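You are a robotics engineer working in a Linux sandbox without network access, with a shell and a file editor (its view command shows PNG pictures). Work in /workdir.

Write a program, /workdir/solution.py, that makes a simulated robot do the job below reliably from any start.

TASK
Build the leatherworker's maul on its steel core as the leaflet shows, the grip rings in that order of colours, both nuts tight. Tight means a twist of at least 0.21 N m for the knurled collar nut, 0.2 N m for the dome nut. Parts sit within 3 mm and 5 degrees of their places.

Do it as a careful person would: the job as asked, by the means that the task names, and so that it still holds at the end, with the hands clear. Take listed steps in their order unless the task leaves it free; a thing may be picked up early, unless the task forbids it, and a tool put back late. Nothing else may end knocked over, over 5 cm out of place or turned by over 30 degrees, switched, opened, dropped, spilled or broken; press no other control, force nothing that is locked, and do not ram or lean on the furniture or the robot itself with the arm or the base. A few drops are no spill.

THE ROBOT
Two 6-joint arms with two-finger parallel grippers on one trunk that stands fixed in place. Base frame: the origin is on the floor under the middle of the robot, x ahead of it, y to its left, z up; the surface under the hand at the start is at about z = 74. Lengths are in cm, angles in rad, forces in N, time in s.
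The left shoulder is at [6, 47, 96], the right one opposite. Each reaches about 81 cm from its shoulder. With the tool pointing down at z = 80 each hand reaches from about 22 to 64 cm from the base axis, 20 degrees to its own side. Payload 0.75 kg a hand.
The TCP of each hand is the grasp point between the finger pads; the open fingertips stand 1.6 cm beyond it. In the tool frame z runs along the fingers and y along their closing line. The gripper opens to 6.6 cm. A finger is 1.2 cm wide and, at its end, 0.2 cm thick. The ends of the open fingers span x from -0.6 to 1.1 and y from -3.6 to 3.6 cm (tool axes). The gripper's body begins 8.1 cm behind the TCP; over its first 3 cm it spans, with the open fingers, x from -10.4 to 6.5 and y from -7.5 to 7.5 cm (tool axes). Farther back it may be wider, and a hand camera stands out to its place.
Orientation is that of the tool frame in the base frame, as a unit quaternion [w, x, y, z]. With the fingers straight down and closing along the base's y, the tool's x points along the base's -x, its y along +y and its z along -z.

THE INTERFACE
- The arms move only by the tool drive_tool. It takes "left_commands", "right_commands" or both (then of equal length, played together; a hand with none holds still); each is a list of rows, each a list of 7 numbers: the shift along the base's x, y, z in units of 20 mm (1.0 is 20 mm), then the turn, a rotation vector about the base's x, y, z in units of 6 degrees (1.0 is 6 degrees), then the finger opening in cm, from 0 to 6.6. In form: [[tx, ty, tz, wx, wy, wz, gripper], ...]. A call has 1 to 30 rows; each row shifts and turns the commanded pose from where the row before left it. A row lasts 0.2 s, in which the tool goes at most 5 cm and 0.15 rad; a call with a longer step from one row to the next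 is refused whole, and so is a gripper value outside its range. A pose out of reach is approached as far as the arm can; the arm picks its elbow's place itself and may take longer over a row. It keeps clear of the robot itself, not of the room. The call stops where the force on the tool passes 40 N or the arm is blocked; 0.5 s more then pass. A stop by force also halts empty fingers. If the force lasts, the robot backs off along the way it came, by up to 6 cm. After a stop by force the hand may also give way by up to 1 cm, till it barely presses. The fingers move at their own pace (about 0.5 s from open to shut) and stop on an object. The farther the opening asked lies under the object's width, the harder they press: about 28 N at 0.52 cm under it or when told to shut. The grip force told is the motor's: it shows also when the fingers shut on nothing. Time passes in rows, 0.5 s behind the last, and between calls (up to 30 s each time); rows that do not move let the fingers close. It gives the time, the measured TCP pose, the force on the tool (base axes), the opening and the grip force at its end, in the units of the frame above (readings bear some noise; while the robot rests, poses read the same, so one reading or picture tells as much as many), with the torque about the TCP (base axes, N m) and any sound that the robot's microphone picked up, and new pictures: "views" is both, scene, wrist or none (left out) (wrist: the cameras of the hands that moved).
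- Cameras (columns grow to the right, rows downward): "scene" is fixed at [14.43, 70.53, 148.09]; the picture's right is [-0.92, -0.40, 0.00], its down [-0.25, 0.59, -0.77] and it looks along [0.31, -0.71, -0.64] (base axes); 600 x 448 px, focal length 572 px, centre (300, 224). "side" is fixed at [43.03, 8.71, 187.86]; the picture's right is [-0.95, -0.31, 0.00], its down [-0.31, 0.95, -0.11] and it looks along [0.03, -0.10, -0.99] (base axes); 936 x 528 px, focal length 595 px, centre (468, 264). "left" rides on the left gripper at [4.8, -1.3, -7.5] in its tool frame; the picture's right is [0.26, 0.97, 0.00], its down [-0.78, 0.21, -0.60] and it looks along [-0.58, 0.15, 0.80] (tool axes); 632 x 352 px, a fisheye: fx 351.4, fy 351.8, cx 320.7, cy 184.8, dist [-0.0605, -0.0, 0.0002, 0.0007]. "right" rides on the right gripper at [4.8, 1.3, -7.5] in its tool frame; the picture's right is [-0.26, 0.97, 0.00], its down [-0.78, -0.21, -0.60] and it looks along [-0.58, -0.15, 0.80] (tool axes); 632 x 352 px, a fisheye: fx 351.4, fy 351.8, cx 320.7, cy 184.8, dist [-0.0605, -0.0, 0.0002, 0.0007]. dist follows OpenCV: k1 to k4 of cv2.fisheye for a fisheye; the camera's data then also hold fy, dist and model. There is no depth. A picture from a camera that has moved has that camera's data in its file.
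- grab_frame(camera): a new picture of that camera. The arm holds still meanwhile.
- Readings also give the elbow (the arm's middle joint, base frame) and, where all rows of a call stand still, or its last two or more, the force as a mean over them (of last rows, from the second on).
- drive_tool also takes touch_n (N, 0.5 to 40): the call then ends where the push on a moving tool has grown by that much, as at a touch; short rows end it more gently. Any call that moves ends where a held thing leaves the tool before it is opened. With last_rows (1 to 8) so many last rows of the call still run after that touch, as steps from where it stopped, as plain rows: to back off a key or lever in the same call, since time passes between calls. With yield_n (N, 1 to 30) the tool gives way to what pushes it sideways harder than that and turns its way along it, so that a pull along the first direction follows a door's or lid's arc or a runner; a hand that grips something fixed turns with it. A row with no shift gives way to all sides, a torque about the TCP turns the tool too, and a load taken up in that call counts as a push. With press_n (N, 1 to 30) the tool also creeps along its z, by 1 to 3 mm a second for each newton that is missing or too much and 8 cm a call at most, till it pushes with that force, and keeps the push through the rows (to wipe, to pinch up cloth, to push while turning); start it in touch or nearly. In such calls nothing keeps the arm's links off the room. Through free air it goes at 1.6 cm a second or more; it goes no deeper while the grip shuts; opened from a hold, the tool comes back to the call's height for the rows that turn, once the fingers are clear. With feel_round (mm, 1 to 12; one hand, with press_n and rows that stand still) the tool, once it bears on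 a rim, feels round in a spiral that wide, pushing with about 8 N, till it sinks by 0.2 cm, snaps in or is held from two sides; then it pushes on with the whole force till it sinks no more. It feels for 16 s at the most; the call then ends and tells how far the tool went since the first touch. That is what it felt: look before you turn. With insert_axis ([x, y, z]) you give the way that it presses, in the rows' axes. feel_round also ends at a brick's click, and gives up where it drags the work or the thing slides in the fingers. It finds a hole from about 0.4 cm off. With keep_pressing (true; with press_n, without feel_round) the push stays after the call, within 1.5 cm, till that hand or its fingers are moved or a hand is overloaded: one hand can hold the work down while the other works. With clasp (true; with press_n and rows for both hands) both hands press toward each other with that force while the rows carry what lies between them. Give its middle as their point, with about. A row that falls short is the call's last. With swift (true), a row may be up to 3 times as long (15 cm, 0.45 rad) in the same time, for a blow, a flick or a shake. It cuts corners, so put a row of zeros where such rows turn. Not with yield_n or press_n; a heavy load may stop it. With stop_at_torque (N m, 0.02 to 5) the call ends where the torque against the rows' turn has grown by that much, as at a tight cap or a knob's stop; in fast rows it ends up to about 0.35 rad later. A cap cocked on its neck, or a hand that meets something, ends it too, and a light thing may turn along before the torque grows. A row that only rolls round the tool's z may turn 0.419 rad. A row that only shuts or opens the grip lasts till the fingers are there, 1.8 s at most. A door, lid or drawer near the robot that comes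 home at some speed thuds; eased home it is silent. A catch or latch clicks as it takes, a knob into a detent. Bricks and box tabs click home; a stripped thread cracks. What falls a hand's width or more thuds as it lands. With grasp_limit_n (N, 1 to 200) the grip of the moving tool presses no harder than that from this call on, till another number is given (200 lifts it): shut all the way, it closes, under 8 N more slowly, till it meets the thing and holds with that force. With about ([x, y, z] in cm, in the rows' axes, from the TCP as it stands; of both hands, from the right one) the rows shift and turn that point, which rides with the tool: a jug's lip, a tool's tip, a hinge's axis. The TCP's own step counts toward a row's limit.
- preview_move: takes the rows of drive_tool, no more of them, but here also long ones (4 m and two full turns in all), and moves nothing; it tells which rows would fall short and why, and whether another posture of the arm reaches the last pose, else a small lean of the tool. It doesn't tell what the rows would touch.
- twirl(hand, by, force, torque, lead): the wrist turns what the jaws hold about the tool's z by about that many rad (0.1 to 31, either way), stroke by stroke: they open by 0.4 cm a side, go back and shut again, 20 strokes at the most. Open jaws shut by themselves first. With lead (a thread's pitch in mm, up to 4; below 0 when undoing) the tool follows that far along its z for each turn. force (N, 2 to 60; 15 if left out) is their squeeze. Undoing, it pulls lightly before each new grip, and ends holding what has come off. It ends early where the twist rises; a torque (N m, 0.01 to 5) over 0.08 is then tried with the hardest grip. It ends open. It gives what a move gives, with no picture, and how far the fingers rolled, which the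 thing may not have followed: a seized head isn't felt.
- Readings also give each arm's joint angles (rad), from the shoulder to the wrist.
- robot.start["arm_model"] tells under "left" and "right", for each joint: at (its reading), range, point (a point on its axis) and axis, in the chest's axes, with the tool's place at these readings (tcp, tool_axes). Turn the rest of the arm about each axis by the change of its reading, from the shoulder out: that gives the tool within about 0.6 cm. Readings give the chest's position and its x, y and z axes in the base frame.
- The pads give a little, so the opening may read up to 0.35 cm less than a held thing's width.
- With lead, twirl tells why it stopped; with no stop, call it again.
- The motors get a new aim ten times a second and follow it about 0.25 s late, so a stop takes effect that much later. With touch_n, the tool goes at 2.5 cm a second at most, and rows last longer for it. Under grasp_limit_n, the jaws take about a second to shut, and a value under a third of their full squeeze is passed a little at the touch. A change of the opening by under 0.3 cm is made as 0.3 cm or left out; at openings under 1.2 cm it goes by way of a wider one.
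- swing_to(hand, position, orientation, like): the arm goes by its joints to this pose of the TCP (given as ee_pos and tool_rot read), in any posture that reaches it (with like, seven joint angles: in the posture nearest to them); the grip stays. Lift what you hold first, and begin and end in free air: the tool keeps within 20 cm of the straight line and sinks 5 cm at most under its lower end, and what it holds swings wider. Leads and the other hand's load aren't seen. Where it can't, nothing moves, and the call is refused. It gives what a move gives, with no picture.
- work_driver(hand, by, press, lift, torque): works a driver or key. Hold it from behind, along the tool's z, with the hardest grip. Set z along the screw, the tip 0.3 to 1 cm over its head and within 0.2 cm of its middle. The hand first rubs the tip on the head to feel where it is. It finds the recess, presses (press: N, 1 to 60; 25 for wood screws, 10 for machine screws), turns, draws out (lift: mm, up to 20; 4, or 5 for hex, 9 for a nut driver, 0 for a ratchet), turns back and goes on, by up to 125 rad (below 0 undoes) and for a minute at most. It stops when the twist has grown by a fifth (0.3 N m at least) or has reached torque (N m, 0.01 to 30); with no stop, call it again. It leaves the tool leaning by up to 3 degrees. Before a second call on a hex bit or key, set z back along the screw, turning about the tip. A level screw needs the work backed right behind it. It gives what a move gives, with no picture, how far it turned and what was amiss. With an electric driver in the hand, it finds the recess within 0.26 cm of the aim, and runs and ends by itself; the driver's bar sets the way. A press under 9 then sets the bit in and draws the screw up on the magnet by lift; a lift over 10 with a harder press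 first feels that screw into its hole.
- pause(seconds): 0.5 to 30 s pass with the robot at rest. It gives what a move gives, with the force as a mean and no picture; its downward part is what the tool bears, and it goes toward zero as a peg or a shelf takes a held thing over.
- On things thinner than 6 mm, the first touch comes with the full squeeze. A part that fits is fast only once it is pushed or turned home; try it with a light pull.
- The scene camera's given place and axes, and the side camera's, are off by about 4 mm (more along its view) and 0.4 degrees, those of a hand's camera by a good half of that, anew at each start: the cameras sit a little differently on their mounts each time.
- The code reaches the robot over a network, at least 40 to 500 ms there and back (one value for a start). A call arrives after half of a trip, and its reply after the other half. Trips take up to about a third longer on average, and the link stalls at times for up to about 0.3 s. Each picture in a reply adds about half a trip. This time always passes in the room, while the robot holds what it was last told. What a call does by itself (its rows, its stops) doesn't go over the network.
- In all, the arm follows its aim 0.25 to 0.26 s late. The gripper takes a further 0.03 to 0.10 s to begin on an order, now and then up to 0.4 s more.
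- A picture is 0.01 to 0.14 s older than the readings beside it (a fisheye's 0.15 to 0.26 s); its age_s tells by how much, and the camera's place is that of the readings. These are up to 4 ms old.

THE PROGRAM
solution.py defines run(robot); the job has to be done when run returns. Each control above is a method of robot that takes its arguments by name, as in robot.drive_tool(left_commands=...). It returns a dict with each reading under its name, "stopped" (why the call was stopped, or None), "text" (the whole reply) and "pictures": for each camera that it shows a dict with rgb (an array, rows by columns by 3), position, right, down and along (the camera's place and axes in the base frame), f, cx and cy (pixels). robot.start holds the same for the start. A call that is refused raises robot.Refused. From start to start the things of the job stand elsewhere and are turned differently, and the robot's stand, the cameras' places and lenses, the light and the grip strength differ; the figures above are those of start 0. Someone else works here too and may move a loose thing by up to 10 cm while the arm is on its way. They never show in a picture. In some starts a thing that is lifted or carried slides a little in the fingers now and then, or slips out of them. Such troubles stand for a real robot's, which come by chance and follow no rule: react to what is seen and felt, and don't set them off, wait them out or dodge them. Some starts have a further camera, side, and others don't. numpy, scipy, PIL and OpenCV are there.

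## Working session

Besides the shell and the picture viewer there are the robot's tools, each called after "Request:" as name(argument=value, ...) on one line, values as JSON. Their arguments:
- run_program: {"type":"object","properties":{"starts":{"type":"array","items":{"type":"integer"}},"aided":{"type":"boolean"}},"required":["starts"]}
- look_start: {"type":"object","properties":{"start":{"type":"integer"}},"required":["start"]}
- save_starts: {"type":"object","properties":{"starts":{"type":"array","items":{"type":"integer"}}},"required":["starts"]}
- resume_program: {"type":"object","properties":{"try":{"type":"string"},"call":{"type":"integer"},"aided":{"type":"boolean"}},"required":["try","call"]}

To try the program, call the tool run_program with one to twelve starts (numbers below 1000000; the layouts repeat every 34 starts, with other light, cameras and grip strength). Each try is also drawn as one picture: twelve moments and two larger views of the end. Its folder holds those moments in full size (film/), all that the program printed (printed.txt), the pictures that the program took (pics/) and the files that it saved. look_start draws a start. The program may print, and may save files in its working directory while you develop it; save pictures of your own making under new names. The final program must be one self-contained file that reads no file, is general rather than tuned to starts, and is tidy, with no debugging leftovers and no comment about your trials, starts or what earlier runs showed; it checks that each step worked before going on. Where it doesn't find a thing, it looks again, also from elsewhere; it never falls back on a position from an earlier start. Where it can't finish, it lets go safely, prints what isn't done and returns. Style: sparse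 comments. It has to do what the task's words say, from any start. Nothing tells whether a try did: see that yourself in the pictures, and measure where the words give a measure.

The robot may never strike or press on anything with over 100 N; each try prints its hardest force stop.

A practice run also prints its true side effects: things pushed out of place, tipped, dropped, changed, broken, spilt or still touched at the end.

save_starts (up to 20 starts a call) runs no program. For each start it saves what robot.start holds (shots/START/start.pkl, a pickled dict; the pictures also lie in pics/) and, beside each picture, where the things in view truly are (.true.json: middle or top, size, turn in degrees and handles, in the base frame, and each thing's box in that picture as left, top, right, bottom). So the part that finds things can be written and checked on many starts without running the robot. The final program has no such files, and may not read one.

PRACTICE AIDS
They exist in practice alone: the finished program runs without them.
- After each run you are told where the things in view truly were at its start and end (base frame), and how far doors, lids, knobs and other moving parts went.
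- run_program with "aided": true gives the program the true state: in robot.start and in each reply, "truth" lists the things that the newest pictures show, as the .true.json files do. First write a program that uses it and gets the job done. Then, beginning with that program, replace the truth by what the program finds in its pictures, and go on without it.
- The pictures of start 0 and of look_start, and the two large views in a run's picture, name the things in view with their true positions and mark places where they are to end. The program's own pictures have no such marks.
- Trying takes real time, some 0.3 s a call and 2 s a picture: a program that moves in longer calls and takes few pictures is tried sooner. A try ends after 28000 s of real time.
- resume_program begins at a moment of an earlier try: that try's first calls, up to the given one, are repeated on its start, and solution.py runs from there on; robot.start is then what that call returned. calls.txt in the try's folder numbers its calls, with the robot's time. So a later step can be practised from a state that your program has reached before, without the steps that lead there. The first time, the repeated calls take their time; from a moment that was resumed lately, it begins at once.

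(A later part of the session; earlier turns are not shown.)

```bash
cd /workdir; cat src/plan.py
```

```text
def first(entry):
    return entry[0]


def solid(points):
    points = np.array(points, float)
    return points, np.unique(ConvexHull(points).equations.round(6), axis=0)


def box(*spans):
    return solid([(x, y, z) for x in spans[0] for y in spans[1] for z in spans[2]])


TIP, EASY = (-0.3, 1.0), 3.3
FINGER = solid([(x, y, z) for z, xs, thick in ((1.6, TIP, 0.25), (-4.5, (-2.9, 2.9), 2.3), (-7.5, (-2.9, 2.9), 2.3))
                for x in xs for y in (0, thick)])
BODY = [box((-2.7, 2.3), (-7.5, 7.5), (-9.8, -7.4)), box((-3.8, 2), (-2.2, 2.2), (-13.4, -9)),
        box((-3.5, 3), (-3, 3), (-23, -13.4)), box((-10.6, -3.7), (-2.5, 2.5), (-13.6, -9.4)),
        box((2, 6.4), (-2.4, 2.4), (-9.4, -6.7))]


def shell(kind, centre, axis):
    """Points on a part's surface."""
    u, v = across(axis)
    circle = np.outer(np.cos(ANGLES[::3]), u) + np.outer(np.sin(ANGLES[::3]), v)
    heights = np.linspace(-kind.half, kind.half, 2 + int(kind.half))
    rings = [kind.radius * circle + h * axis for h in heights] + [0.5 * kind.radius * circle[::2] + kind.half * axis]
    return centre + np.vstack(rings)


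class Room:
    """What the hand has to stay clear of."""

    def __init__(self, world, without=None):
        self.world = world
        core = world.core
        rod = core.points(np.outer(np.arange(0.5, CORE_TOP, 0.5), UP))
        socket = core.x[:3] + np.c_[3.8 * np.cos(ANGLES[::2]), 3.8 * np.sin(ANGLES[::2]), np.full(24, 0.7)]
        rim = world.board.points(board_rim(1.0)[0])
        parts = [shell(p.kind, p.centre, p.axis) for p in world.parts + world.stack if p is not without]
        self.points = np.vstack([rod, socket, rim, *parts])
        self.radii = np.r_[np.where(rod[:, 2] < BOARD + SHANK_TOP, SHANK, ROD), np.zeros(len(self.points) - len(rod))]

    def gap(self, arm, q, width, held=None, floor=0.0):
        """The least distance of the hand, the forearm and a held part; floor is added to that from the table."""
        p, R = arm.forward(q)
        near = np.linalg.norm(self.points - p, axis=1) < 28
        local, radii = (self.points[near] - p) @ R, self.radii[near]
        jaw = np.c_[local[:, 0], abs(local[:, 1]) - width / 2, local[:, 2]]
        pieces = BODY + ([held] if held else [])
        gaps = [(local @ planes[:, :3].T + planes[:, 3]).max(1) for _, planes in pieces]
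        gaps.append((jaw @ FINGER[1][:, :3].T + FINGER[1][:, 3]).max(1))
        gap = (np.min(gaps, 0) - radii).min(initial=9)
        wrist = p - HAND * R[:, 2]
        back = -(rz(q[0]) @ ry(q[1] + q[2]))[:, 2]
        d = self.points[:45] - wrist
        gap = min(gap, np.linalg.norm(d - np.outer(np.clip(d @ back, 0, FOREARM), back), axis=1).min() - 4)
        tips = FINGER[0] + [0, width / 2, 0]
        P = p + np.vstack([tips, tips * [1, -1, 1]] + [corners for corners, _ in pieces]) @ R.T
        return min(gap, (P[:, 2] - self.world.surface(P)).min() + floor, self.world.within(P).min())

    def passable(self, arm, path, width, held, margin):
        for a, b in zip(path, path[1:]):
            count = int(max(abs(b - a)[:3].max() * 50, abs(b - a)[3:].max() * 16)) + 2
            if any(self.gap(arm, q, width, held) < margin for q in np.linspace(a, b, count)):
                return False
        return True

    def link(self, arm, start, goal, width, held):
        """Joint positions that lead to the goal: straight, else over raised or drawn-back places; or None."""
        def aside(q, height, back):
            p, R = arm.forward(q)
            p = np.r_[p[:2] - back * unit(p[:2] - arm.shoulder[:2]), max(p[2] + 1, height)]
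            return arm.solve(p, R, q)
        least = min(self.gap(arm, q, width, held) for q in (start, goal))
        ways = [[]]
        for back, height in product((0, 6, 14), (85, 92, 102, 106)):
            up, down = aside(start, height, back), aside(goal, height, back)
            ways += [[up], [down], [up, down], [aside(start, 85, 0), up, down, aside(goal, 85, 0)]]
        ways = [[start, *way, goal] for way in ways if all(q is not None for q in way)]
        ways.sort(key=lambda way: abs(np.diff(way, axis=0) * [2, 2, 2, 1, 1, 1]).max(1).sum() + 0.05 * len(way))
        for margin, way in product((2.0, 1.0, 0.4), ways):
            if self.passable(arm, way, width, held, min(margin, least - 0.1 / margin)):
                return way[1:]
        return None

    def escape(self, arm, q, width, held):
        """Small steps from a narrow place up into the open."""
        steps = np.array(list(product((-1, 0, 1), repeat=4))) @ np.diag([0.01, 0.015, 0.025, 0, 0.03, 0])[[0, 1, 2, 4]]
        path = [q]
        while len(path) < 40 and self.gap(arm, path[-1], width, held) < 2:
            near = [q for q in path[-1] + steps if (q > LOW).all() and (q < HIGH).all() and q[2] > 0.45]
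            path.append(max(near + path[-1:], key=lambda q: self.gap(arm, q, width, held) + 0.2 * arm.forward(q)[0][2]))
        return path

    def route(self, arm, goal, width, held=None):
        out, into = [arm.q], [goal]
        for _ in range(2):
            way = self.link(arm, out[-1], into[-1], width, held)
            if way:
                return out[1:] + way + into[-2::-1]
            out, into = (self.escape(arm, q, width, held) for q in (arm.q, goal))
        raise Mishap(f"the {arm.name} arm finds no free way")


def strain(q):
    """How awkward a posture is: near the wrist's dead point, a joint's end or full stretch."""
    if q is None:
        return np.inf
    slack = np.minimum(q - LOW, HIGH - q).min()
    return 6 * max(0, 0.3 - abs(q[4])) + 6 * max(0, 0.2 - slack) + 3 * max(0, 0.75 - q[2]) + 0.05 * q[3] ** 2


def align(a, b):
    """The least turn that takes direction a to b."""
    c = np.cross(a, b)
    return rot(unit(c) * np.arctan2(np.linalg.norm(c), a @ b))


def frames(axis, step=10):
    """Frames round an axis, as columns: heading, closing line, axis. The first has a level closing line."""
    level = unit(np.cross(axis, [1.0, 0, 0] if abs(axis[2]) > 0.99 else -UP))
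    return [np.c_[np.cross(level, axis), level, axis] @ rz(a) for a in np.radians(np.arange(0, 360, step))]


class Grip:
    """A part between the fingers: its middle and axis in the tool's frame.

    The tool leans by tilt against the part's axis, and the fingers' leading corner lies by the axis, near the
    part's far face. Past a quarter turn they come from below, and end where a dome begins. With aside (1 or -1)
    the part lies by one finger of the wide open hand, which draws it to the middle as it shuts.
    """

    def __init__(self, kind, tilt, depth=0.0, aside=0):
        self.kind, self.tilt, self.R = kind, tilt, tool(0, tilt)
        corners = np.array([[x, 0, 1.6] for x in TIP]) @ self.R.T
        share = np.clip(0.5 + np.tan(tilt), 0, 1)
        bite = {HEAD: 3.6, DOME: 0.16}.get(kind, 0.22)
        rise = bite - kind.half - corners[:, 2].min() if np.cos(tilt) > 0 else 0.1 - corners[:, 2].max()
        self.axis, self.width, self.score = self.R[2], OPEN if aside else min(2 * kind.radius + 1.2, OPEN), 0.45
        off = aside * (OPEN / 2 - kind.radius - 0.45)
        self.centre = -np.array([depth - corners[:, 0] @ [1 - share, share], off, rise]) @ self.R

    def solid(self):
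        return solid(shell(self.kind, self.centre, self.axis)[::2])

    def on(self, centre, frame):
        """The tool's pose with the part at this middle, in this frame."""
        R = frame @ self.R
        R = align(R @ self.axis, frame[:, 2]) @ R
        return centre - R @ self.centre, R


class Planner:
    """Chooses grips, places and postures."""

    def __init__(self, world, arms):
        self.world, self.arms = world, arms
        self.builder = min(arms, key=lambda arm: np.linalg.norm(arm.shoulder - world.core.x[:3]))
        self.bearing = np.arctan2(*(world.core.x[:2] - self.builder.shoulder[:2])[::-1])

    def on_core(self, grip, foot, yaw):
        """The tool's pose with the part's foot so high up the core."""
        core = self.world.core
        return grip.on(core.points((foot + grip.kind.half) * UP), rot(core.x[3:]) @ rz(self.bearing + yaw))

    def yaw_of(self, arm):
        along = arm.pose()[1][:, 2]
        return wrap(np.arctan2(along[1], along[0]) - self.bearing)

    def stances(self, arm, P, distances):
        """Joints from which the hand's camera sees a place between the open fingers: cost, joints, camera's place."""
        room, found = Room(self.world), []
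        bearing = np.arctan2(*(P[:2] - arm.shoulder[:2])[::-1])
        sight, eye = unit([-0.42, 0.1 * arm.side, 0.9]), np.array([4.8, -1.3 * arm.side, -7.5])
        tall = room.points[room.points[:, 2] > P[2] + 1]
        for distance in distances:
            for tilt in np.radians([-25, -10, 5, 20, 35]):
                for off in np.radians([0, -25, 25, -55, 55]):
                    R = tool(bearing + off, tilt)
                    camera = P - R @ sight * distance
                    q = arm.solve(camera - R @ eye, R)
                    if strain(q) < 1.5 and room.gap(arm, q, OPEN) > 1.5:
                        hidden = np.linalg.norm(np.linspace(camera, P, 25)[:-5, None] - tall, axis=2).min(initial=9)
                        found.append((strain(q) + distance / 10 + max(0, 2.5 - hidden), q, camera))
        return found

    def reach(self, arm, room, grip, centre, turns):
        """The cheapest of these frames in which the hand can come down on a part, as cost and frame."""
        ways = []
        for frame in turns:
            p, R = grip.on(centre, frame)
            q = arm.solve(p, R) if R[2, 2] < -0.3 else None
            over = None if q is None else arm.solve(p + 3.5 * UP, R, q)
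            if over is not None:
                cost = strain(q) + strain(over) + 4 * abs(R[2, 1]) + 0.15 * abs(q[3]) + 0.1 * q[5] ** 2
                ways.append((cost, frame, q, over))
        best = (np.inf, None)
        for cost, frame, q, over in sorted(ways, key=first):
            if cost < best[0]:
                gap = min(room.gap(arm, k, grip.width, floor=0.75) for k in (q, over))
                if gap > 0:
                    best = min(best, (cost + 2 * max(0, 0.95 - gap) + 15 * max(0, 0.45 - gap), frame), key=first)
        return best

    def heading(self, grip, room, seat):
        """The cheapest heading with which a part held so goes from over the tip down to its seat, and the cost."""
        arm, best = self.builder, (np.inf, None)
        for yaw in np.radians([0, -10, 10, -20, 20, -30, 30, -40, 40, -50, 50, -60, 60]):
            cost, q = 0.3 * yaw ** 2, None
            for foot in np.linspace(CORE_TOP + 1.5, seat, 6):
                before, q = q, arm.solve(*self.on_core(grip, foot, yaw), q)
                cost += strain(q) / 2
                if q is None or cost > best[0]:
                    break
                cost += 0 if before is None else 0.3 * abs(q - before).max()
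            else:
                gap = room.gap(arm, q, grip.width, floor=1)
                if gap > 0.05:
                    best = min(best, (cost + 3 * max(0, 0.6 - gap), yaw), key=first)
        return best

    def axes(self, part):
        """The directions that may count as a part's up."""
        return [part.axis] if part.kind is DOME else [part.axis, -part.axis]

    def takes(self, part, seat, without=None):
        """The cheapest way for the builder to take a part straight to the core: cost, grip, frame."""
        room, best = Room(self.world, without or part), (np.inf, None, None)
        if part.kind is DOME and part.axis[2] < 0.97:
            return best
        for tilt in np.radians([60, 65] if part.kind is HEAD else [30, 35, 40, 45, 50, 60, 70, 80]):
            grip = Grip(part.kind, tilt)
            cost, frame = self.reach(self.builder, room, grip, part.centre, [f for a in self.axes(part) for f in frames(a)])
            if cost < best[0]:
                best = min(best, (cost + self.heading(grip, room, seat)[0] + tilt, grip, frame), key=first)
        return best

    def lifts(self, part, without=None, fine=False):
        """Ways for either arm to take a part in order to stand it up; a part on its head goes on its side first."""
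        room, ways = Room(self.world, without or part), []
        turns = [f for a in self.axes(part) for f in frames(a, 3 if fine else 10)]
        if max(a[2] for a in self.axes(part)) < -0.4:
            tilts = [130, 135, 140, -130, -135, -140]
        elif abs(part.axis[2]) < 0.4:
            tilts = [40, 45, 50, -40, -45]
        else:
            tilts = np.arange(-47.5, 56, 2.5) if fine else [0, 15, 30, 40, 50, -20, -40]
        for arm, tilt in product(self.arms, np.radians(tilts)):
            deepest = np.clip(0.45 / np.tan(1.22 - abs(tilt)), 0, 1.2)
            for depth, aside in product((0, deepest), (-1, 0, 1)) if fine else [(0, 0)]:
                grip = Grip(part.kind, tilt, depth * np.sign(tilt), aside)
                cost, frame = self.reach(arm, room, grip, part.centre, turns)
                if frame is not None:
                    cost += 0.3 * (arm is not self.builder) + 0.5 * abs(tilt - 0.3) + 0.5 * abs(aside) + depth
                    ways.append((cost, arm, grip, frame))
        return ways

    def spots(self, kind, room, near):
        """Free, flat places before the builder, best first."""
        core = self.world.core.x[:3]
        P = grid(27, 56, core[1] - 32, core[1] + 24, 0, 2.0).reshape(-1, 3)
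        P[:, 2] = self.world.surface(P)
        others = room.points[room.points[:, 2] > BOARD + 0.05]
        free = np.linalg.norm(P[:, None, :2] - others[:, :2], axis=2).min(1) - kind.radius
        cost = 0.5 * np.maximum(0, 6 - free) + 0.03 * np.linalg.norm(P - near, axis=1)
        cost += 0.1 * np.maximum(0, abs(np.linalg.norm((P - self.builder.shoulder)[:, :2], axis=1) - 50) - 8)
        cost += 0.2 * np.maximum(0, 14 - np.linalg.norm(P - core, axis=1))
        good = (free > 2) & (abs(self.world.off_board(P)) > kind.radius + 2)
        return P[good][np.argsort(cost[good])]

    def puts(self, arm, grip, seat, without=None):
        """Where to set down a part held so, that it can go on to its seat, if one is given: the part there, the frame."""
        room, kind, upright = Room(self.world, without), grip.kind, np.cos(grip.tilt) > 0
        turns = frames(UP) if upright else [f @ ry(a) for f in frames(UP) for a in (np.pi / 2, -np.pi / 2)]
        tried = []
        for P in self.spots(kind, room, without.centre if without else arm.pose()[0]):
            if len(tried) < 30 and all(np.linalg.norm(P - other) > 3 for other in tried):
                tried.append(P)
                centre = P + UP * (kind.half if upright else kind.radius)
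                cost, frame = self.reach(arm, room, grip, centre, turns)
                if cost < (3 if seat else np.inf):
                    part = Fit(kind, centre, frame[:, 2])
                    if not seat or (self.takes(part, seat, without)[0] < EASY if upright else self.lifts(part, without)):
                        return part, frame
        return None

    def step(self, part, seat, direct=True, keen=None):
        """The next move with a part: cost, arm, grip, frame, and whether it goes straight to the core.

        The keen arm, which has just looked at the part, is preferred.
        """
        bias = {arm: float(keen not in (None, arm)) for arm in self.arms}
        cost, grip, frame = self.takes(part, seat) if direct else (np.inf, None, None)
        best = cost + bias[self.builder], grip and self.builder, grip, frame, True
        for fine, limit in ((False, EASY), (True, 2 * EASY)):
            ways = self.lifts(part, fine=fine) if best[0] > limit else []
            for cost, arm, grip, frame in sorted(ways, key=lambda way: way[0] + bias[way[1]])[:8]:
                if cost + bias[arm] + EASY - 0.5 < best[0] and self.puts(arm, grip, seat, part):
                    best = cost + bias[arm] + EASY, arm, grip, frame, False
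                    break
        return best

    def arc(self, grip, foot, yaws, near=None, pitch=0.0):
        """Joint positions that carry the fingers round a nut on the core, as far as the arm can follow."""
        path = []
        for yaw in yaws:
            near = self.builder.solve(*self.on_core(grip, foot + pitch * (yaw - yaws[0]) / (2 * np.pi), yaw), near)
            if near is None:
                break
            path.append(near)
        return path

    def sweep(self, kind, foot, seat):
        """The grip and the headings, clockwise, that give a nut's longest clear stroke, and the first posture."""
        arm, room, best = self.builder, Room(self.world), (0, None, [], None)
        for tilt in np.radians(np.arange(25, 81, 5)):
            grip, halves = Grip(kind, tilt, 0.43 * np.sin(tilt)), []
            for way in (1, -1):
                yaws, half = way * np.radians(np.arange(0, 76, 7.5)), []
                for yaw, high, low in zip(yaws, self.arc(grip, foot, yaws), self.arc(grip, seat, yaws)):
                    jump = abs(low - half[-1][1]).max() if half else 0
                    if max(strain(high), strain(low)) > 0.5 or jump > 0.42 or room.gap(arm, low, grip.width) < 0.02:
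                        break
                    half.append((yaw, low))
                halves.append(half)
            stroke = halves[0][::-1] + halves[1][1:]
            if len(stroke) >= 5:
                best = max(best, (len(stroke) + tilt, grip, np.array([yaw for yaw, _ in stroke]), stroke[0][1]), key=first)
        if not best[1]:
            raise Trouble(f"there is no room to turn the {kind.name}")
        return best[1:]
```

```bash
cd /workdir; cat src/world.py
```

```text
BOARD_HALF = np.array([14.0, 38.0])
ROD, SHANK, FLANGE_TOP, SHANK_TOP, CORE_TOP = 0.4, 0.6, 1.0, 9.5, 21.6


def grid(x0, x1, y0, y1, z, step):
    x, y = np.meshgrid(np.arange(x0, x1, step), np.arange(y0, y1, step), indexing="ij")
    return np.dstack([x, y, np.full_like(x, z, float)])


def board_rim(step):
    """Points along the board's upper edge, anticlockwise, and the edge's direction there."""
    corners = np.c_[BOARD_HALF * [(1, 1), (-1, 1), (-1, -1), (1, -1), (1, 1)], np.zeros(5)]
    sides = [np.linspace(a, b, int(np.linalg.norm(b - a) / step) + 2)[1:-1] for a, b in zip(corners, corners[1:])]
    return np.vstack(sides), np.vstack([[unit(side[1] - side[0])] * len(side) for side in sides])


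class World:
    """What the pictures tell: board, core and parts, fitted together with the errors of arms and cameras."""

    def __init__(self):
        self.views, self.parts, self.stack, self.seat = [], [], [], FLANGE_TOP
        self.board = self.core = self.leaflet = None

    def adjust(self, views=None, rounds=3):
        """Bundle adjustment over the survey. With views of its own, the mounts' errors stay as they are."""
        slack = 1 if views is None else 0
        views = [v for v in views or self.views if v.sightings]
        if not views:
            return
        blocks = list(dict.fromkeys(b for v in views for b in (v.mount.calib, v.wobble, *v.sightings)))
        ends = np.cumsum([len(b.x) for b in blocks])
        slots = {b: np.arange(e - len(b.x), e) for b, e in zip(blocks, ends)}
        tie = np.concatenate([b.spread for b in blocks]) ** -2.0
        moves = []
        for v in views:
            R0, c0 = v.place(v.mount.calib.x)
            steps = [v.place(v.mount.calib.x + 1e-4 * e) for e in np.eye(len(v.mount.calib.x))]
            moves.append(slack * np.array([np.r_[c - c0, (R @ R0.T)[[2, 0, 1], [1, 2, 0]]] for R, c in steps]).T / 1e-4)
        for _ in range(rounds):
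            H, g = np.diag(tie), tie * np.concatenate([b.guess - b.x for b in blocks])
            for v, move in zip(views, moves):
                for mark, (local, uv, n, sigma) in v.sightings.items():
                    P = mark.points(local)
                    miss, G = ((uv - v.cam.project(P)) * n).sum(1), slopes(v.cam, P, n)
                    own = -np.c_[G, np.cross(P - v.cam.c, G)]
                    J = np.c_[own @ move, own, G, np.cross(P - mark.x[:3], G)]
                    w = sigma ** -2.0 / (1 + (miss / sigma / 2.5) ** 2)
                    k = np.r_[slots[v.mount.calib], slots[v.wobble], slots[mark]]
                    H[np.ix_(k, k)] += (J.T * w) @ J
                    g[k] += (J.T * w) @ miss
            step = np.linalg.solve(H, g)
            for b in blocks:
                if slack or all(b is not v.mount.calib for v in views):
                    b.x = b.x + step[slots[b]]
            for v in self.views if slack else views:
                v.update()

    def find_board(self):
        P = grid(10, 100, -80, 70, BOARD, 1.0)
        total, count = 0, 0.5
        for v in self.views:
            uv = v.cam.project(P)
            shown = v.shows(uv)
            total, count = total + (v.like("pale", uv) - v.like("mat", uv)) * shown, count + shown
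        found = []
        for yaw in np.radians(np.arange(-45, 45, 3)):
            over = (abs(grid(-45, 46, -45, 46, 0, 1.0) @ rz(yaw))[..., :2] - BOARD_HALF).max(2)
            match = cv2.filter2D(total / count, -1, (over < 0) * 1.5 - (over < 4), borderType=cv2.BORDER_CONSTANT)
            found.append((match.max(), yaw, P.reshape(-1, 3)[match.argmax()]))
        score, yaw, middle = max(found, key=lambda f: f[0])
        if score < 0.8 * BOARD_HALF.prod():
            raise Trouble("the board isn't found")
        self.board = Block([*middle, 0, 0, yaw], [5, 5, 0.005, 1e-4, 1e-4, 0.1])

    def off_board(self, P):
        """How far points lie beyond the board's edge; below zero on it."""
        return (abs((np.asarray(P) - self.board.x[:3]) @ rz(self.board.x[5]))[..., :2] - BOARD_HALF).max(-1)

    def swivel(self, arm):
        """A first guess of the wrist's errors: the offsets that lay the board best into its pictures."""
        rng = np.random.default_rng(0)
        clouds = []
        for v in [v for v in self.views if v.mount is arm]:
            uv = rng.uniform(0, 1, (1500, 2)) * v.size
            P = v.cam.on_level(uv, BOARD)
            keep = v.shows(uv) & (abs(self.off_board(P)) < 6) & (v.cam.ray(uv)[:, 2] < -0.3)
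            clouds.append((v, v.cam.ray(uv[keep]) @ v.cam.R, (v.like("pale", uv) - v.like("mat", uv))[keep]))

        def match(x):
            total = 0
            for v, rays, pale in clouds:
                R, c = v.place(x)
                d = rays @ R.T
                total -= pale @ np.clip(self.off_board(c + d * (BOARD - c[2]) / d[:, 2:]), -1, 1)
            return total
        for step in (0.04, 0.04, 0.02, 0.01):
            trials = [arm.calib.x + np.r_[0, 0, 0, step * (np.array(k) - 1), np.zeros(9)] for k in np.ndindex(3, 3, 3)]
            arm.calib.x = max(trials, key=match)
        for v in self.views:
            v.update()

    def sight_board(self, view, span, sigma=1.0):
        local, along = board_rim(1.5)
        along = along @ rz(self.board.x[5]).T
        P = self.board.points(local)
        uv, n = normals(view.cam, P, (along, np.cross(along, UP)))
        t = np.arange(-span - 1, span + 1.1, 0.5)
        line, m = uv[:, None] + t[:, None] * n[:, None], n[:, None]
        gate = view.like("pale", line - 2.5 * m) * view.like("pale", line - 5 * m) * (1 - view.like("pale", line + 2.5 * m))
        e = view.edge(line, m)
        off, at, real = crest(t, gate * np.minimum(e, 0.08), e)
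        uv = uv + off[:, None] * n
        keep = real & (gate[at] > 0.5) & (e[at] > 0.02) & view.shows(uv) & view.inside(uv, 6)
        keep &= (view.cam.c[2] - BOARD > 0.25 * np.linalg.norm(P - view.cam.c, axis=1))
        view.sightings[self.board] = local[keep], uv[keep], n[keep], sigma * 1.5

    def calibrate(self, arms):
        self.find_board()
        for arm in arms:
            self.swivel(arm)
        for span in (24, 14, 7, 3):
            for v in self.views:
                self.sight_board(v, span if v.mount in arms else span / 2 + 1, span / 6 + 0.3)
            self.adjust()

    def build_up(self, kinds):
        """Take these parts to be in their places on the core."""
        self.stack, self.seat = [], FLANGE_TOP
        for kind in kinds:
            self.stack.append(Fit(kind, self.core.points((self.seat + kind.half) * UP), rot(self.core.x[3:])[:, 2]))
            self.seat += 2 * kind.half

    def surface(self, P):
        return np.where(self.off_board(P) < 0, BOARD, MAT)

    def within(self, P):
        """How far points keep from the leaflet, the shelf over it, the walls and the robot's own stand."""
        x, y, z = np.transpose(P)
        leaflet = (self.leaflet + 0.45 * (z - MAT) - x) * 0.91
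        shelf = np.maximum(self.leaflet - 4 - x, 110 - z)
        return np.min([leaflet, shelf, 58 - abs(y - self.board.x[1]) + 30 * (y > 0), np.maximum(x - 19, z - 86)], 0)

    def find_leaflet(self):
        """The leaflet's foot is the nearest long pale edge on the mat behind the board."""
        P = grid(self.board.x[0] + BOARD_HALF[0] + 2.5, 95, self.board.x[1] - 50, self.board.x[1] + 35, MAT, 0.25)
        pale = self.overlay(self.views, P, lambda v, uv: v.like("pale", uv)) > 0.6
        rows = np.flatnonzero(pale.sum(1) > 40)
        if not len(rows):
            raise Trouble("the leaflet isn't found")
        self.leaflet = P[rows[0], 0, 0]

    def overlay(self, views, P, measure):
        """A measure laid from the pictures onto these points and averaged, near and steep views counting most."""
        total, count = 0, 1e-4
        for v in views:
            uv, d = v.cam.project(P), v.cam.c - P
            weight = v.shows(uv) * np.clip(d[..., 2] / (d * d).sum(-1) - 0.005, 0.001, 0.03)
            total, count = total + weight * measure(v, uv), count + weight
        return (total / count).astype(np.float32)

    def find_core(self):
        P = grid(20, 85, -65, 55, BOARD + 0.7, 0.25)
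        wood = self.overlay(self.views, P, lambda v, uv: v.like("beige", uv)) * (self.off_board(P) < 0)
        r = np.linalg.norm(grid(-5, 5.1, -5, 5.1, 0, 0.25), axis=2)
        rim, rest = abs(r - 3.25) < 0.35, (r < 2.3) | (abs(r - 4.6) < 0.3)
        match = cv2.filter2D(wood, -1, rim / rim.sum() - rest / rest.sum())
        if match.max() < 0.2:
            raise Trouble("the core isn't found")
        x, y, _ = P.reshape(-1, 3)[match.argmax()]
        self.core = Block([x, y, BOARD, 0, 0, 0], [1, 1, 0.02, 0.03, 0.03, 1e-4])
        for span in (0.6, 0.3, 0.15):
            for v in self.views:
                self.sight_core(v, span)
            self.adjust()

    def sight_core(self, view, span, low=1.5, high=CORE_TOP - 0.3):
        """The two edges of the bare core between these heights, within span cm of where it is thought to be."""
        cam = view.cam
        heights = np.arange(low, high, 0.25 if high - low > 8 else 0.1)
        heights = heights[abs(heights - SHANK_TOP + 0.5) > 1]
        axis = rot(self.core.x[3:])[:, 2]
        side = unit(np.cross(axis, self.core.x[:3] - cam.c))
        radii = np.where(heights < SHANK_TOP, SHANK, ROD)
        local = np.outer(heights, UP) + np.array([-1, 1])[:, None, None] * np.outer(radii, side @ rot(self.core.x[3:]))
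        P = self.core.points(local)
        uv, n = normals(cam, P, (axis, side))
        keep = view.shows(uv).all(0) & (abs(cam.ray(uv) @ axis) < 0.93).all(0)
        view.sightings.pop(self.core, None)
        if keep.sum() < 6:
            return 0
        local, uv, n, P = local[:, keep], uv[:, keep], n[:, keep], P[:, keep]
        scale = cam.f[0] / np.linalg.norm(P[0] - cam.c, axis=1)
        ends = np.arange(-span, span, 0.7 / scale.max())
        share = np.linspace(0, 1, keep.sum())
        lines = (ends[:, None, None] * share + ends[:, None] * (1 - share)).reshape(-1, len(share)) * scale
        e = view.edge(uv + lines[:, None, :, None] * n, n)
        uv = uv + lines[np.sqrt((e / (e + 0.04)).prod(1)).sum(1).argmax()][:, None] * n
        t = np.arange(-2, 2.1, 0.5)
        e = view.edge(uv[:, :, None] + t[:, None] * n[:, :, None], n[:, :, None]).reshape(-1, len(t))
        off, at, real = crest(t, e * np.exp(-t * t / 2), e)
        off = off.reshape(2, -1)
        good = (real & (e[at] > 0.02)).reshape(2, -1).all(0) & (abs(off[0] - off[1]) < 1.6)
        if good.sum() >= 4:
            uv = uv + off[..., None] * n
            view.sightings[self.core] = *(a[:, good].reshape(2 * good.sum(), -1) for a in (local, uv, n)), 1.8
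        return good.mean()

    def views_of(self, P, views, count=6):
        def worth(v):
            d = v.cam.c - P
            about = v.cam.project(P + np.array([[0, 0, 0], [2, 0, 0], [-2, 0, 0], [0, 2, 0], [0, -2, 0]]))
            shown = v.shows(about)
            return shown.mean() ** 2 * (shown.sum() > 2) * v.cam.f[0] / (d @ d) * d[2] ** 0.5 * (d @ d) ** 0.25
        ranked = sorted(((worth(v), k) for k, v in enumerate(views)), reverse=True)
        return [views[k] for w, k in ranked[:count] if w > 0]

    def candidates(self, views):
        """Places that stand out in a part's colour, by colour."""
        P = grid(22, 80, -62, 50, 0, 0.4)
        off = self.off_board(P)
        P[..., 2] = self.surface(P)

        def pale(v, uv):
            light, like = sample(v.light, uv), v.like("pale", uv)
            plain = ((like > 0.6) & (off < -0.4) & v.shows(uv)).astype(np.float32) + 1e-4
            for _ in range(2):
                usual = cv2.blur(light * plain, (35, 35)) / cv2.blur(plain, (35, 35))
                plain = plain / (1 + ((light - usual) / 0.08) ** 2)
            odd = np.clip(abs(light - usual) / 0.12 - 0.25, 0, 1)
            return like * np.where(off > 0.4, 1, odd * (off < -0.4))
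        found = {}
        for colour in sorted({k.colour for k in KINDS.values()}):
            if colour == "pale":
                hull, size = self.overlay(views, P, pale), 3.5
            else:
                hull, size = self.overlay(views, P + 0.7 * UP, lambda v, uv: v.like(colour, uv)), 2.2
            hull[np.linalg.norm(P[..., :2] - self.core.x[:2], axis=2) < 4.3] = 0
            peak = cv2.GaussianBlur(hull, (0, 0), size) - 0.8 * cv2.GaussianBlur(hull, (0, 0), 3 * size)
            tops = (peak > 0.1) & (peak >= cv2.dilate(peak, np.ones((9, 9))))
            found[colour] = P[tops][np.argsort(-peak[tops])[:16]]
        return found

    def rests(self, kind, P, unusual):
        """Middles and axes that a part at rest about here may have, with how sure its height and axis then are."""
        off, x, y = self.off_board(P), *P[:2]
        levels = [z for z, there in ((BOARD, off < 1.2), (MAT, off > kind.radius - 1.8)) if there]
        if unusual:
            turns = np.arange(0, 2 * np.pi if kind is DOME else np.pi, np.pi / 8)
            poses = [(z + kind.radius, rz(a)[0], 30, 0.05) for z in levels for a in turns]
        else:
            poses = [(z + kind.half, way, 100, 0.001) for z in levels for way in ((UP, -UP) if kind is DOME else (UP,))]
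        if -1.2 < off < kind.radius + 1.5 and unusual == (kind is DOME):
            out = unit([self.off_board(P + d) - off for d in np.eye(3) * 0.01])
            poses += [(MAT + kind.radius * np.sin(a) + kind.half * np.cos(a), UP * np.cos(a) + out * np.sin(a), 3, 0.05)
                      for a in (0.3, 0.5, 0.75)]
        return [(np.array([x, y, z]), axis, np.diag([0.3, 0.3, sure]), spread) for z, axis, sure, spread in poses]

    def examine(self, kind, P, views, unusual):
        reach = {HEAD: 3.3, PLATE: 1.5}.get(kind, 0.75)
        shifts = grid(-reach, reach + 0.01, -reach, reach + 0.01, 0, 0.15).reshape(-1, 3)
        tried = []
        for centre, axis, *ties in self.rests(kind, P, unusual):
            score = 0
            for v in views[:4]:
                Q, n, role = outline(v.cam, kind, centre, axis, 24)
                uv = v.cam.project(Q) + (v.cam.project(centre + shifts) - v.cam.project(centre))[:, None]
                score = score + evidence(v, kind, uv, n, role)[0].mean(1)
            tried.append((score.max(), centre + shifts[score.argmax()], axis, *ties))
        tried.sort(key=lambda t: -t[0])
        return [fit_part(views, kind, *t[1:], (4, 3, 2, 1.5)) for t in tried[:3] if t[0] > 0.7 * tried[0][0]]

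    def identify(self, P, views, kinds):
        """Fits of these kinds about a place; a part counts as lying on its side only if that fits clearly better."""
        near = self.views_of(P, views)
        fits = [f for kind in kinds if near for f in self.examine(kind, P, near, False)]
        best = max([f.score for f in fits], default=1)
        if best < 0.5:
            fits += [f for kind in kinds for f in self.examine(kind, P, near, True) if f.score > 1.15 * best]
        return fits

    def detect(self, views, kinds):
        """The best fit among these kinds at each place that stands out."""
        fits = [f for colour, places in self.candidates(views).items() for P in places
                for f in self.identify(P, views, [k for k in kinds if k.colour == colour])]
        if HEAD in kinds and not any(f.kind is HEAD and f.score > 0.4 for f in fits):
            everywhere = grid(25, self.leaflet, -58, 48, BOARD, 6.0).reshape(-1, 3)
            fits += [f for P in everywhere for f in self.identify(P, views, [HEAD])]
        best = []
        for f in sorted(fits, key=lambda f: -f.score):
            apart = all(np.linalg.norm(f.centre - g.centre) > 0.7 * (f.kind.radius + g.kind.radius) for g in best)
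            if f.score > 0.1 and apart and self.within(f.centre) > 0.8:
                best.append(f)
        return best

    def take_stock(self, views, wanted):
        """The loose parts: of each kind as many of the best fits as are still to be put on."""
        self.parts = []
        for fit in self.detect(views, list(dict.fromkeys(wanted))):
            if fit.score > 0.33 and sum(part.kind is fit.kind for part in self.parts) < wanted.count(fit.kind):
                self.parts.append(fit)
            log("  stock", fit in self.parts, fit.kind.name, fit.centre, fit.axis, fit.score)

    def refind(self, part, view):
        """A part that stands flat, from one close picture."""
        kind, axis, cam = part.kind, UP * np.sign(part.axis[2]), view.cam
        level = kind.half + (BOARD if self.off_board(part.centre) < 0.7 else MAT)
        start = cam.on_level(cam.project(slide(view, kind, np.r_[part.centre[:2], level], axis, 21)), level)
        fit = fit_part([view], kind, start, axis, np.diag([0.3, 0.3, 6]), 0.002)
        fit.centre = cam.on_level(cam.project(fit.centre), level)
        return fit
```

```bash
cd /workdir; cat src/vis.py; cat tmp/hook.py tmp/mk.sh tmp/exp10.py tmp/rebuild.py
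```

```text
def drum(radius, height, bevel):
    h = height / 2
    return [(radius - bevel, -h), (radius, bevel - h), (radius, h - bevel), (radius - bevel, h)]


class Kind:
    """A round part: its rims (radius, height over its middle), its bore and its colour."""

    def __init__(self, name, rims, bore, colour, pitch=None):
        self.name, self.rims, self.bore, self.colour, self.pitch = name, np.array(rims), bore, colour, pitch
        self.radius, self.half = self.rims[:, 0].max(), self.rims[-1, 1]


DOME_RIMS = [(1.2, -1.05), (1.31, -0.94), (1.31, 0), (1.17, 0.45), (0.84, 0.8), (0.33, 1.0), (0.05, 1.05)]
KINDS = {k.name: k for k in [
    Kind("head", drum(2.8, 6.6, 0.16), 0.66, "pale"),
    Kind("plate", drum(2.3, 0.8, 0.07), 0.65, "pale"),
    Kind("collar nut", drum(1.63, 1.4, 0.13), 0.61, "brass", 0.175),
    Kind("black ring", drum(1.5, 1.1, 0.06), 0.46, "black"),
    Kind("brown ring", drum(1.6, 1.1, 0.06), 0.46, "brown"),
    Kind("beige ring", drum(1.7, 1.1, 0.06), 0.46, "beige"),
    Kind("red ring", drum(1.7, 1.1, 0.06), 0.46, "red"),
    Kind("pommel", drum(1.8, 0.9, 0.2), 0.45, "brass"),
    Kind("dome nut", DOME_RIMS, 0.46, "brass", 0.125)]}
HEAD, PLATE, COLLAR, DOME = (KINDS[name] for name in ("head", "plate", "collar nut", "dome nut"))
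SILHOUETTE, BORE, FACE = range(3)

# log lightness, log red/green, log green/blue against the board's grey: middle and spread
COLOURS = {
    "pale": ([-0.15, 0.01, 0.03], [0.42, 0.06, 0.08]),
    "mat": ([-0.65, -0.17, 0.14], [0.35, 0.05, 0.07]),
    "black": ([-1.35, 0.04, 0.0], [0.33, 0.08, 0.09]),
    "brown": ([-1.0, 0.35, 0.27], [0.3, 0.08, 0.1]),
    "beige": ([-0.35, 0.27, 0.45], [0.27, 0.06, 0.09]),
    "red": ([-0.95, 0.78, 0.08], [0.35, 0.16, 0.1]),
    "brass": ([-0.8, 0.26, 0.92], [0.45, 0.07, 0.2])}
WHITE = np.array([172.0, 165.0, 152.0])
MAT, BOARD = 74.0, 75.2
ANGLES = np.linspace(0, 2 * np.pi, 48, endpoint=False)


def sample(image, uv):
    flat = uv.reshape(-1, 2).astype(np.float32)
    n = len(flat)
    flat = np.pad(flat, ((0, -n % 256), (0, 0))).reshape(-1, 256, 2)
    out = cv2.remap(image, flat, None, cv2.INTER_LINEAR, borderMode=cv2.BORDER_REPLICATE)
    return out.reshape(-1, *image.shape[2:])[:n].reshape(uv.shape[:-1] + image.shape[2:])


def across(axis):
    u = unit(np.cross(axis, [1.0, 0, 0] if abs(axis[0]) < 0.8 else [0, 1.0, 0]))
    return u, np.cross(axis, u)


class Block:
    """Numbers that are fitted to the pictures, each tied to a guess by its spread."""

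    def __init__(self, guess, spread):
        self.guess, self.spread = np.array(guess, float), np.array(spread, float)
        self.x = self.guess.copy()

    def points(self, local):
        return self.x[:3] + np.asarray(local, float) @ rot(self.x[3:]).T


class Stand:
    """The mount of a fixed camera."""

    def __init__(self):
        self.calib, self.q, self.white = Block(np.zeros(6), [0.5] * 3 + [0.008] * 3), None, WHITE

    def camera(self, told, q, calib):
        return rot(calib[3:]) @ told.R, told.c + calib[:3]


def board_grey(rgb, area, white):
    """The board's colour in this picture: the middle of what looks nearly white within the area."""
    pixels = np.log(rgb[area] + 1.0)
    for _ in range(3):
        d = pixels - np.log(white)
        light, red, blue = d.mean(1), d[:, 0] - d[:, 1], d[:, 1] - d[:, 2]
        pale = (light / 0.55 + red / 0.18 > -1) & (light > -0.7) & (abs(red) < 0.14) & (abs(blue) < 0.16)
        if pale.sum() > 100:
            white = np.exp(np.median(pixels[pale], 0))
    return white


class View:
    """A picture with its colour classes and edges. Its mount, an arm or a Stand, tells where the camera truly was."""

    def __init__(self, pic, mount):
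        self.rgb, self.mount, self.q = pic["rgb"], mount, mount.q
        self.told = Cam({key: value for key, value in pic.items() if key != "rgb"})
        self.wobble = Block(np.zeros(6), [0.02] * 3 + [0.001] * 3)
        self.sightings, self.size = {}, np.array(self.rgb.shape[1::-1])
        self.update()
        uv = np.stack(np.meshgrid(np.arange(0, self.size[0], 4), np.arange(0, self.size[1], 4)), -1)
        P = self.cam.on_level(uv, BOARD)
        area = (self.cam.ray(uv)[..., 2] < -0.15) & (abs(P[..., 0] - 48) < 20) & (abs(P[..., 1] + 8) < 45)
        mount.white = board_grey(self.rgb[::4, ::4], area, mount.white)
        image = cv2.GaussianBlur(self.rgb.astype(np.float32), (0, 0), 0.7) / np.float32(mount.white)
        log = np.log(image + 0.01)
        self.light = log.mean(2)
        tone = np.dstack([self.light, log[..., 0] - log[..., 1], log[..., 1] - log[..., 2]])
        cost = {c: (((tone - np.float32(m)) / np.float32(s)) ** 2).sum(2) for c, (m, s) in COLOURS.items()}
        dim = tone - np.float32([-1.6, 0.25, 0.75])
        cost["brass"] = np.minimum(cost["brass"], 2 + ((dim / np.float32([0.4, 0.1, 0.25])) ** 2).sum(2))
        cost["black"] = np.where((self.light < -1.5) & (tone[..., 2] < 0.4), np.minimum(cost["black"], 3), cost["black"])
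        odds = {c: 1 / (1 + v / 6) ** 4 for c, v in cost.items()}
        total = sum(odds.values()) + 0.002
        self.classes = {c: (255 * v / total).astype(np.uint8) for c, v in odds.items()}
        r, g, b = cv2.split(image)
        mix = np.dstack([(r + g + b) / 3, (r - g) * 1.3, g - b])
        gx = cv2.Sobel(mix, cv2.CV_32F, 1, 0, scale=0.125)
        gy = cv2.Sobel(mix, cv2.CV_32F, 0, 1, scale=0.125)
        level = (cv2.blur(mix[..., 0], (5, 5)) + 0.15) ** 2
        self.tensor = np.dstack([(gx * gx).sum(2) / level, (gx * gy).sum(2) / level, (gy * gy).sum(2) / level])
        gross = cv2.morphologyEx((self.light < -1.15).astype(np.uint8), cv2.MORPH_OPEN, np.ones((3, 3)))
        gross &= self.classes["black"] + self.classes["pale"] > 100
        _, label = cv2.connectedComponents(gross)
        border = np.unique(np.r_[label[0], label[-1], label[:, 0], label[:, -1]])
        self.masked = cv2.dilate(np.isin(label, border[border > 0]).astype(np.uint8), np.ones((5, 5)))

    def place(self, calib):
        return self.mount.camera(self.told, self.q, calib)

    def update(self):
        R, c = self.place(self.mount.calib.x)
        self.cam = Cam(self.told.pic, rot(self.wobble.x[3:]) @ R, c + self.wobble.x[:3])

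    def like(self, colour, uv):
        return sample(self.classes[colour], uv) / 255

    def inside(self, uv, margin=2):
        return ((uv >= margin) & (uv <= self.size - 1 - margin)).all(-1)

    def shows(self, uv):
        return self.inside(uv) & (sample(self.masked, uv) == 0)

    def edge(self, uv, n):
        """Strength of an edge with normal n, less what runs across it."""
        t = sample(self.tensor, uv)
        along = t[..., 0] * n[..., 0] ** 2 + 2 * t[..., 1] * n[..., 0] * n[..., 1] + t[..., 2] * n[..., 1] ** 2
        return np.sqrt(np.maximum(along - 3 * (t[..., 0] + t[..., 2] - along), 0))


def normals(cam, P, outward):
    """Picture normals of lines through P, given as (along, outward) directions."""
    uv = cam.project(P)
    along, out = (cam.project(P + 0.05 * np.asarray(d)) - uv for d in outward)
    n = along[..., ::-1] * [1, -1]
    n /= np.maximum(np.linalg.norm(n, axis=-1, keepdims=True), 1e-9)
    return uv, n * np.where((n * out).sum(-1, keepdims=True) < 0, -1, 1)


def crest(t, rough, fine):
    """For each row the place of the crest of fine that lies by the best of rough, its index, and whether it is one."""
    rows = np.arange(len(rough))
    k = 1 + np.argmax(rough[:, 1:-1], 1)
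    for _ in range(2):
        k = np.clip(k + np.sign(np.maximum(fine[rows, k + 1], fine[rows, k]) -
                                np.maximum(fine[rows, k - 1], fine[rows, k])).astype(int), 1, len(t) - 2)
    a, b, c = fine[rows, k - 1], fine[rows, k], fine[rows, k + 1]
    off = t[k] + np.clip(0.5 * (a - c) / np.minimum(a - 2 * b + c, -1e-6), -1, 1) * (t[1] - t[0])
    return off, (rows, k), b >= np.maximum(a, c)


def slopes(cam, P, n):
    """How far each point moves along its picture normal for a shift in the room."""
    return (((cam.project(P + 0.01 * np.eye(3)[:, None]) - cam.project(P)) * n).sum(-1) / 0.01).T


def outline(cam, kind, centre, axis, count=56):
    """Points on a part's edges, their normals in the picture, and the edge that each belongs to.

    The side of a metal part mirrors the table and may vanish against it, so the near rim of its face counts too.
    """
    u, v = across(axis)
    circle = np.outer(np.cos(ANGLES), u) + np.outer(np.sin(ANGLES), v)
    P = (kind.rims[:, 0, None, None] * circle + kind.rims[:, 1, None, None] * axis).reshape(-1, 3) + centre
    sight = unit(centre - cam.c)
    d = P - cam.c
    flat = d @ np.array(across(sight)).T / np.maximum(d @ sight, 0.5)[:, None] * 1000
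    hull = cv2.convexHull(flat.astype(np.float32), returnPoints=False)[:, 0]
    hull = np.r_[hull, hull[0]]
    s = np.r_[0, np.cumsum(np.linalg.norm(np.diff(flat[hull], axis=0), axis=1))]
    at = np.linspace(0, s[-1], count, endpoint=False)
    loops = [(np.stack([np.interp(at, s, P[hull, i]) for i in range(3)], 1), slice(None), SILHOUETTE)]
    way = -np.sign(sight @ axis)
    face = centre + way * kind.half * axis
    facing = way * axis @ unit(cam.c - face)
    if facing > 0.15 and (way < 0 or kind is not DOME):
        loops.append((face + kind.bore * circle[::3], slice(None), BORE))
        if kind is PLATE or kind.colour == "brass":
            loops.append((face + kind.rims[0, 0] * circle[::2], circle[::2] @ sight < -0.25, FACE))
    found = []
    for loop, keep, role in loops:
        uv = cam.project(loop)
        n = (np.roll(uv, -1, 0) - np.roll(uv, 1, 0))[:, ::-1] * [1, -1]
        n *= np.sign(((uv - uv.mean(0)) * n).sum()) / np.maximum(np.linalg.norm(n, axis=1, keepdims=True), 1e-9)
        found.append((loop[keep], n[keep], np.full(len(loop), role)[keep]))
    return [np.concatenate(column) for column in zip(*found)]


def evidence(view, kind, uv, n, role):
    """How well each place looks like that stretch of the part's edges, from 0 to 1, and the edge's strength."""
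    e = view.edge(uv, n)
    within, beyond = view.like(kind.colour, uv - 2 * n), view.like(kind.colour, uv + 2 * n)
    darker = sample(view.light, uv + 1.5 * n) - sample(view.light, uv - 1.5 * n)
    if kind is PLATE:
        within = within + 0.7 * view.like("black", uv - 2 * n) + 0.5 * view.like("mat", uv - 2 * n)
        beyond, darker = beyond + 0.7 * view.like("black", uv + 2 * n), abs(darker)
    gate = within if kind.colour == "pale" else np.sqrt(within) * (1 - 0.85 * beyond * (role == SILHOUETTE))
    gate = np.where(role == BORE, np.clip(darker * 8, 0, 1) * np.sqrt(beyond), gate)
    return gate * e / (e + 0.025) * view.inside(uv), e, gate


def slide(view, kind, centre, axis, reach):
    """The middle, shifted across the line of sight by up to reach pixels, at which the outline fits best."""
    cam = view.cam
    P, n, role = outline(cam, kind, centre, axis, 40)
    steps = np.arange(-reach, reach + 0.1, 1.5)
    shifts = np.stack(np.meshgrid(steps, steps), -1).reshape(-1, 1, 2)
    score = evidence(view, kind, cam.project(P) + shifts, n, role)[0].mean(1)
    best = shifts[np.argmax(score * (1 - 0.15 * (shifts[:, 0] ** 2).sum(1) / reach ** 2)), 0]
    return cam.c + cam.ray(cam.project(centre) + best) * np.linalg.norm(centre - cam.c)


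class Fit:
    def __init__(self, kind, centre, axis, scores=(), seen=()):
        self.kind, self.centre, self.axis, self.scores, self.seen = kind, centre, axis, scores, seen
        self.score, self.sure = np.dot(scores, seen) / max(np.sum(seen), 0.4), False


def trace(view, kind, centre, axis, span):
    """Look for a part's edges within span pixels of its outline."""
    P, n, role = outline(view.cam, kind, centre, axis)
    uv = view.cam.project(P)
    t = np.linspace(-span - 0.5, span + 0.5, int(4 * span) + 3)
    good, e, gate = evidence(view, kind, uv[:, None] + t[:, None] * n[:, None], n[:, None], role[:, None])
    off, at, real = crest(t, e * np.sqrt(gate) * np.exp(-0.5 * (t / span) ** 2), e)
    shown = view.inside(uv) & ((role != SILHOUETTE) | view.shows(uv + (4 if kind.colour == "black" else 1) * n))
    return P, n, off, good[at] * real * shown, shown


def fit_part(views, kind, centre, axis, sure=None, axis_spread=0.1, reach=(5, 4, 3, 2, 2, 1.5), anchor=None):
    """Fit a part's middle and axis to the edges. sure is the 3 x 3 weight that ties the middle to the anchor."""
    anchor, first_axis = centre if anchor is None else anchor, axis
    tie = np.diag([0.3, 0.3, 0.3, 1 / axis_spread, 1 / axis_spread])
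    if sure is not None:
        tie[:3, :3] = sure
    for span in reach:
        traced = [trace(view, kind, centre, axis, span) for view in views]
        P, _, off, weight, shown = (np.concatenate(column) for column in zip(*traced))
        G = np.vstack([slopes(view.cam, t[0], t[1]) for view, t in zip(views, traced)])
        uv = np.array(across(axis))
        A = np.c_[G, np.cross(P - centre, G) @ uv.T]
        pull = tie @ np.r_[anchor - centre, uv @ np.cross(axis, first_axis)]
        x = np.zeros(5)
        for scale in (span, span / 2, max(span / 3, 0.5)):
            w = np.sqrt(weight) / (1 + ((off - A @ x) / scale / 1.5) ** 2)
            x = np.linalg.lstsq(np.vstack([A * w[:, None], tie]), np.r_[off * w, pull], rcond=None)[0]
        centre, axis = centre + x[:3], rot(x[3:] @ uv) @ axis
    cuts = np.cumsum([len(t[0]) for t in traced])[:-1]
    hits = np.split(weight * np.exp(-0.5 * ((off - A @ x) / 0.8) ** 2), cuts)
    shown = np.split(shown, cuts)
    return Fit(kind, centre, axis, [h.sum() / max(s.sum(), 1) for h, s in zip(hits, shown)], [s.mean() for s in shown])


import pickle, traceback
np.set_printoptions(precision=2, suppress=True, linewidth=200)
LOGF = []
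def log(*a):
    if not LOGF: LOGF.extend([open('log.txt', 'w'), 0])
    print(*[round(float(x), 2) if isinstance(x, (float, np.floating)) else np.array(x) if isinstance(x, list) and x and isinstance(x[0], float) else x for x in a], file=LOGF[0], flush=True)
def show(view, tag, *fits):
    log_n = LOGF[1] = LOGF[1] + 1
    im = cv2.resize(view.rgb[:, :, ::-1], None, fx=2, fy=2, interpolation=cv2.INTER_CUBIC)
    def dots(uv, col):
        for u in uv:
            if abs(u).max() < 3000: cv2.circle(im, tuple(((u + .5) * 32 - 8).astype(int).tolist()), 16, col, -1, cv2.LINE_AA, 4)
    for f in fits: dots(view.cam.project(outline(view.cam, f.kind, f.centre, f.axis)[0]), (0, 255, 0))
    for m, (l, uv, n, s) in view.sightings.items(): dots(view.cam.project(m.points(l)), (0, 0, 255))
    cv2.imwrite('d%03d_%s.jpg' % (log_n, tag), im, [1, 85])
    log('   [%d]' % log_n)
    pickle.dump(dict(n=log_n, tag=tag, grab=view.grab, truth=view.truth, R=view.cam.R, c=view.cam.c, white=view.white, pose=view.pose, fits=[(f.kind.name, f.centre, f.axis, f.score) for f in fits]), open('shown.pkl', 'ab'))
GRABS = [0]
import os, re, time
def sounds(arm): return [l for l in arm.reply['text'].split('\n') if re.search('sound|heard|microph', l.lower())]
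def keep(tag, job):
    pickle.dump({'start': job.robot.start, 'shots': [(getattr(v.mount, 'name', 'scene' if v.size[0] == 600 else 'side'), v.q, dict(v.told.pic, rgb=v.rgb)) for v in job.world.views]}, open(tag + '.pkl', 'wb'))
def _picture(self, name, mount):
    r = self.robot.grab_frame(camera=name); v = View(r['pictures'][name], mount)
    T = v.truth = r.get('truth'); GRABS[0] += 1; v.grab = GRABS[0]; v.white = mount.white; v.pose = mount.pose() if name in ('left', 'right') else None
    if T and self.planner and name in ('left', 'right'):
        T = T.get('things', T) if isinstance(T, dict) else T
        p = mount.pose()[0]
        try:
            T = [t for t in T if 'centre' in t and 'board' not in t['name']]
            log('      T', p, [(t['name'].split()[-1], t['centre'], t.get('tilt'), t.get('yaw')) for t in sorted(T, key=lambda t: np.linalg.norm(p - t['centre']))[:2]])
        except Exception as e: log('      T?', str(T)[:300])
    return v
Job.picture = _picture
#!/bin/bash
cd /workdir; cat src/kin.py src/vis.py src/arm.py src/world.py src/plan.py src/job.py tmp/hook.py "$@" > solution.py; python3 -m py_compile solution.py && wc -l solution.py

_run = run
def run(robot):
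    log(os.getcwd(), time.ctime())
    try: _run(robot)
    except Exception: log(traceback.format_exc()); print('CRASH')
    log('END', time.ctime(), time.process_time())

def rebuild(robot, run, done):
    d = pickle.load(open(f'/workdir/runs/{run}/survey.pkl', 'rb'))
    pads = [l for l in open(f'/workdir/runs/{run}/log.txt') if l.startswith('core')][0]
    pads = [np.array(eval(x)) for x in re.findall(r'array\((\[.*?\])\)', pads)]
    now = robot.start
    class F: start = d['start']
    job = Job(F); job.robot = robot
    arms = {a.name: a for a in job.arms}; W = job.world
    for n, q, pic in d['shots']:
        if q is not None: arms[n].q = q
        W.views.append(View(pic, arms.get(n) or job.stands[n]))
    for a, s in zip(job.arms, pads): a.pad_shift = s; a.robot = robot
    W.calibrate(job.arms); W.find_core(); W.find_leaflet()
    W.views = []
    for a in job.arms:
        a.read(now); a.aim = a.read_pose; a.q_aim = a.q.copy(); a.grip = float(np.clip(a.width, 0, 6.6))
    job.planner = Planner(W, job.arms); job.builder = job.planner.builder
    W.build_up(ORDER[:done]); job.todo = ORDER[done:]
    log('core', W.core.points(CORE_TOP * UP))
    return job

def true_now(job, *names):
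    T = job.robot.grab_frame(camera='right').get('truth'); T = T.get('things', T) if isinstance(T, dict) else T
    return [(t['centre'], t.get('tilt'), t.get('yaw')) for n in names for t in T if n in t['name']]
```

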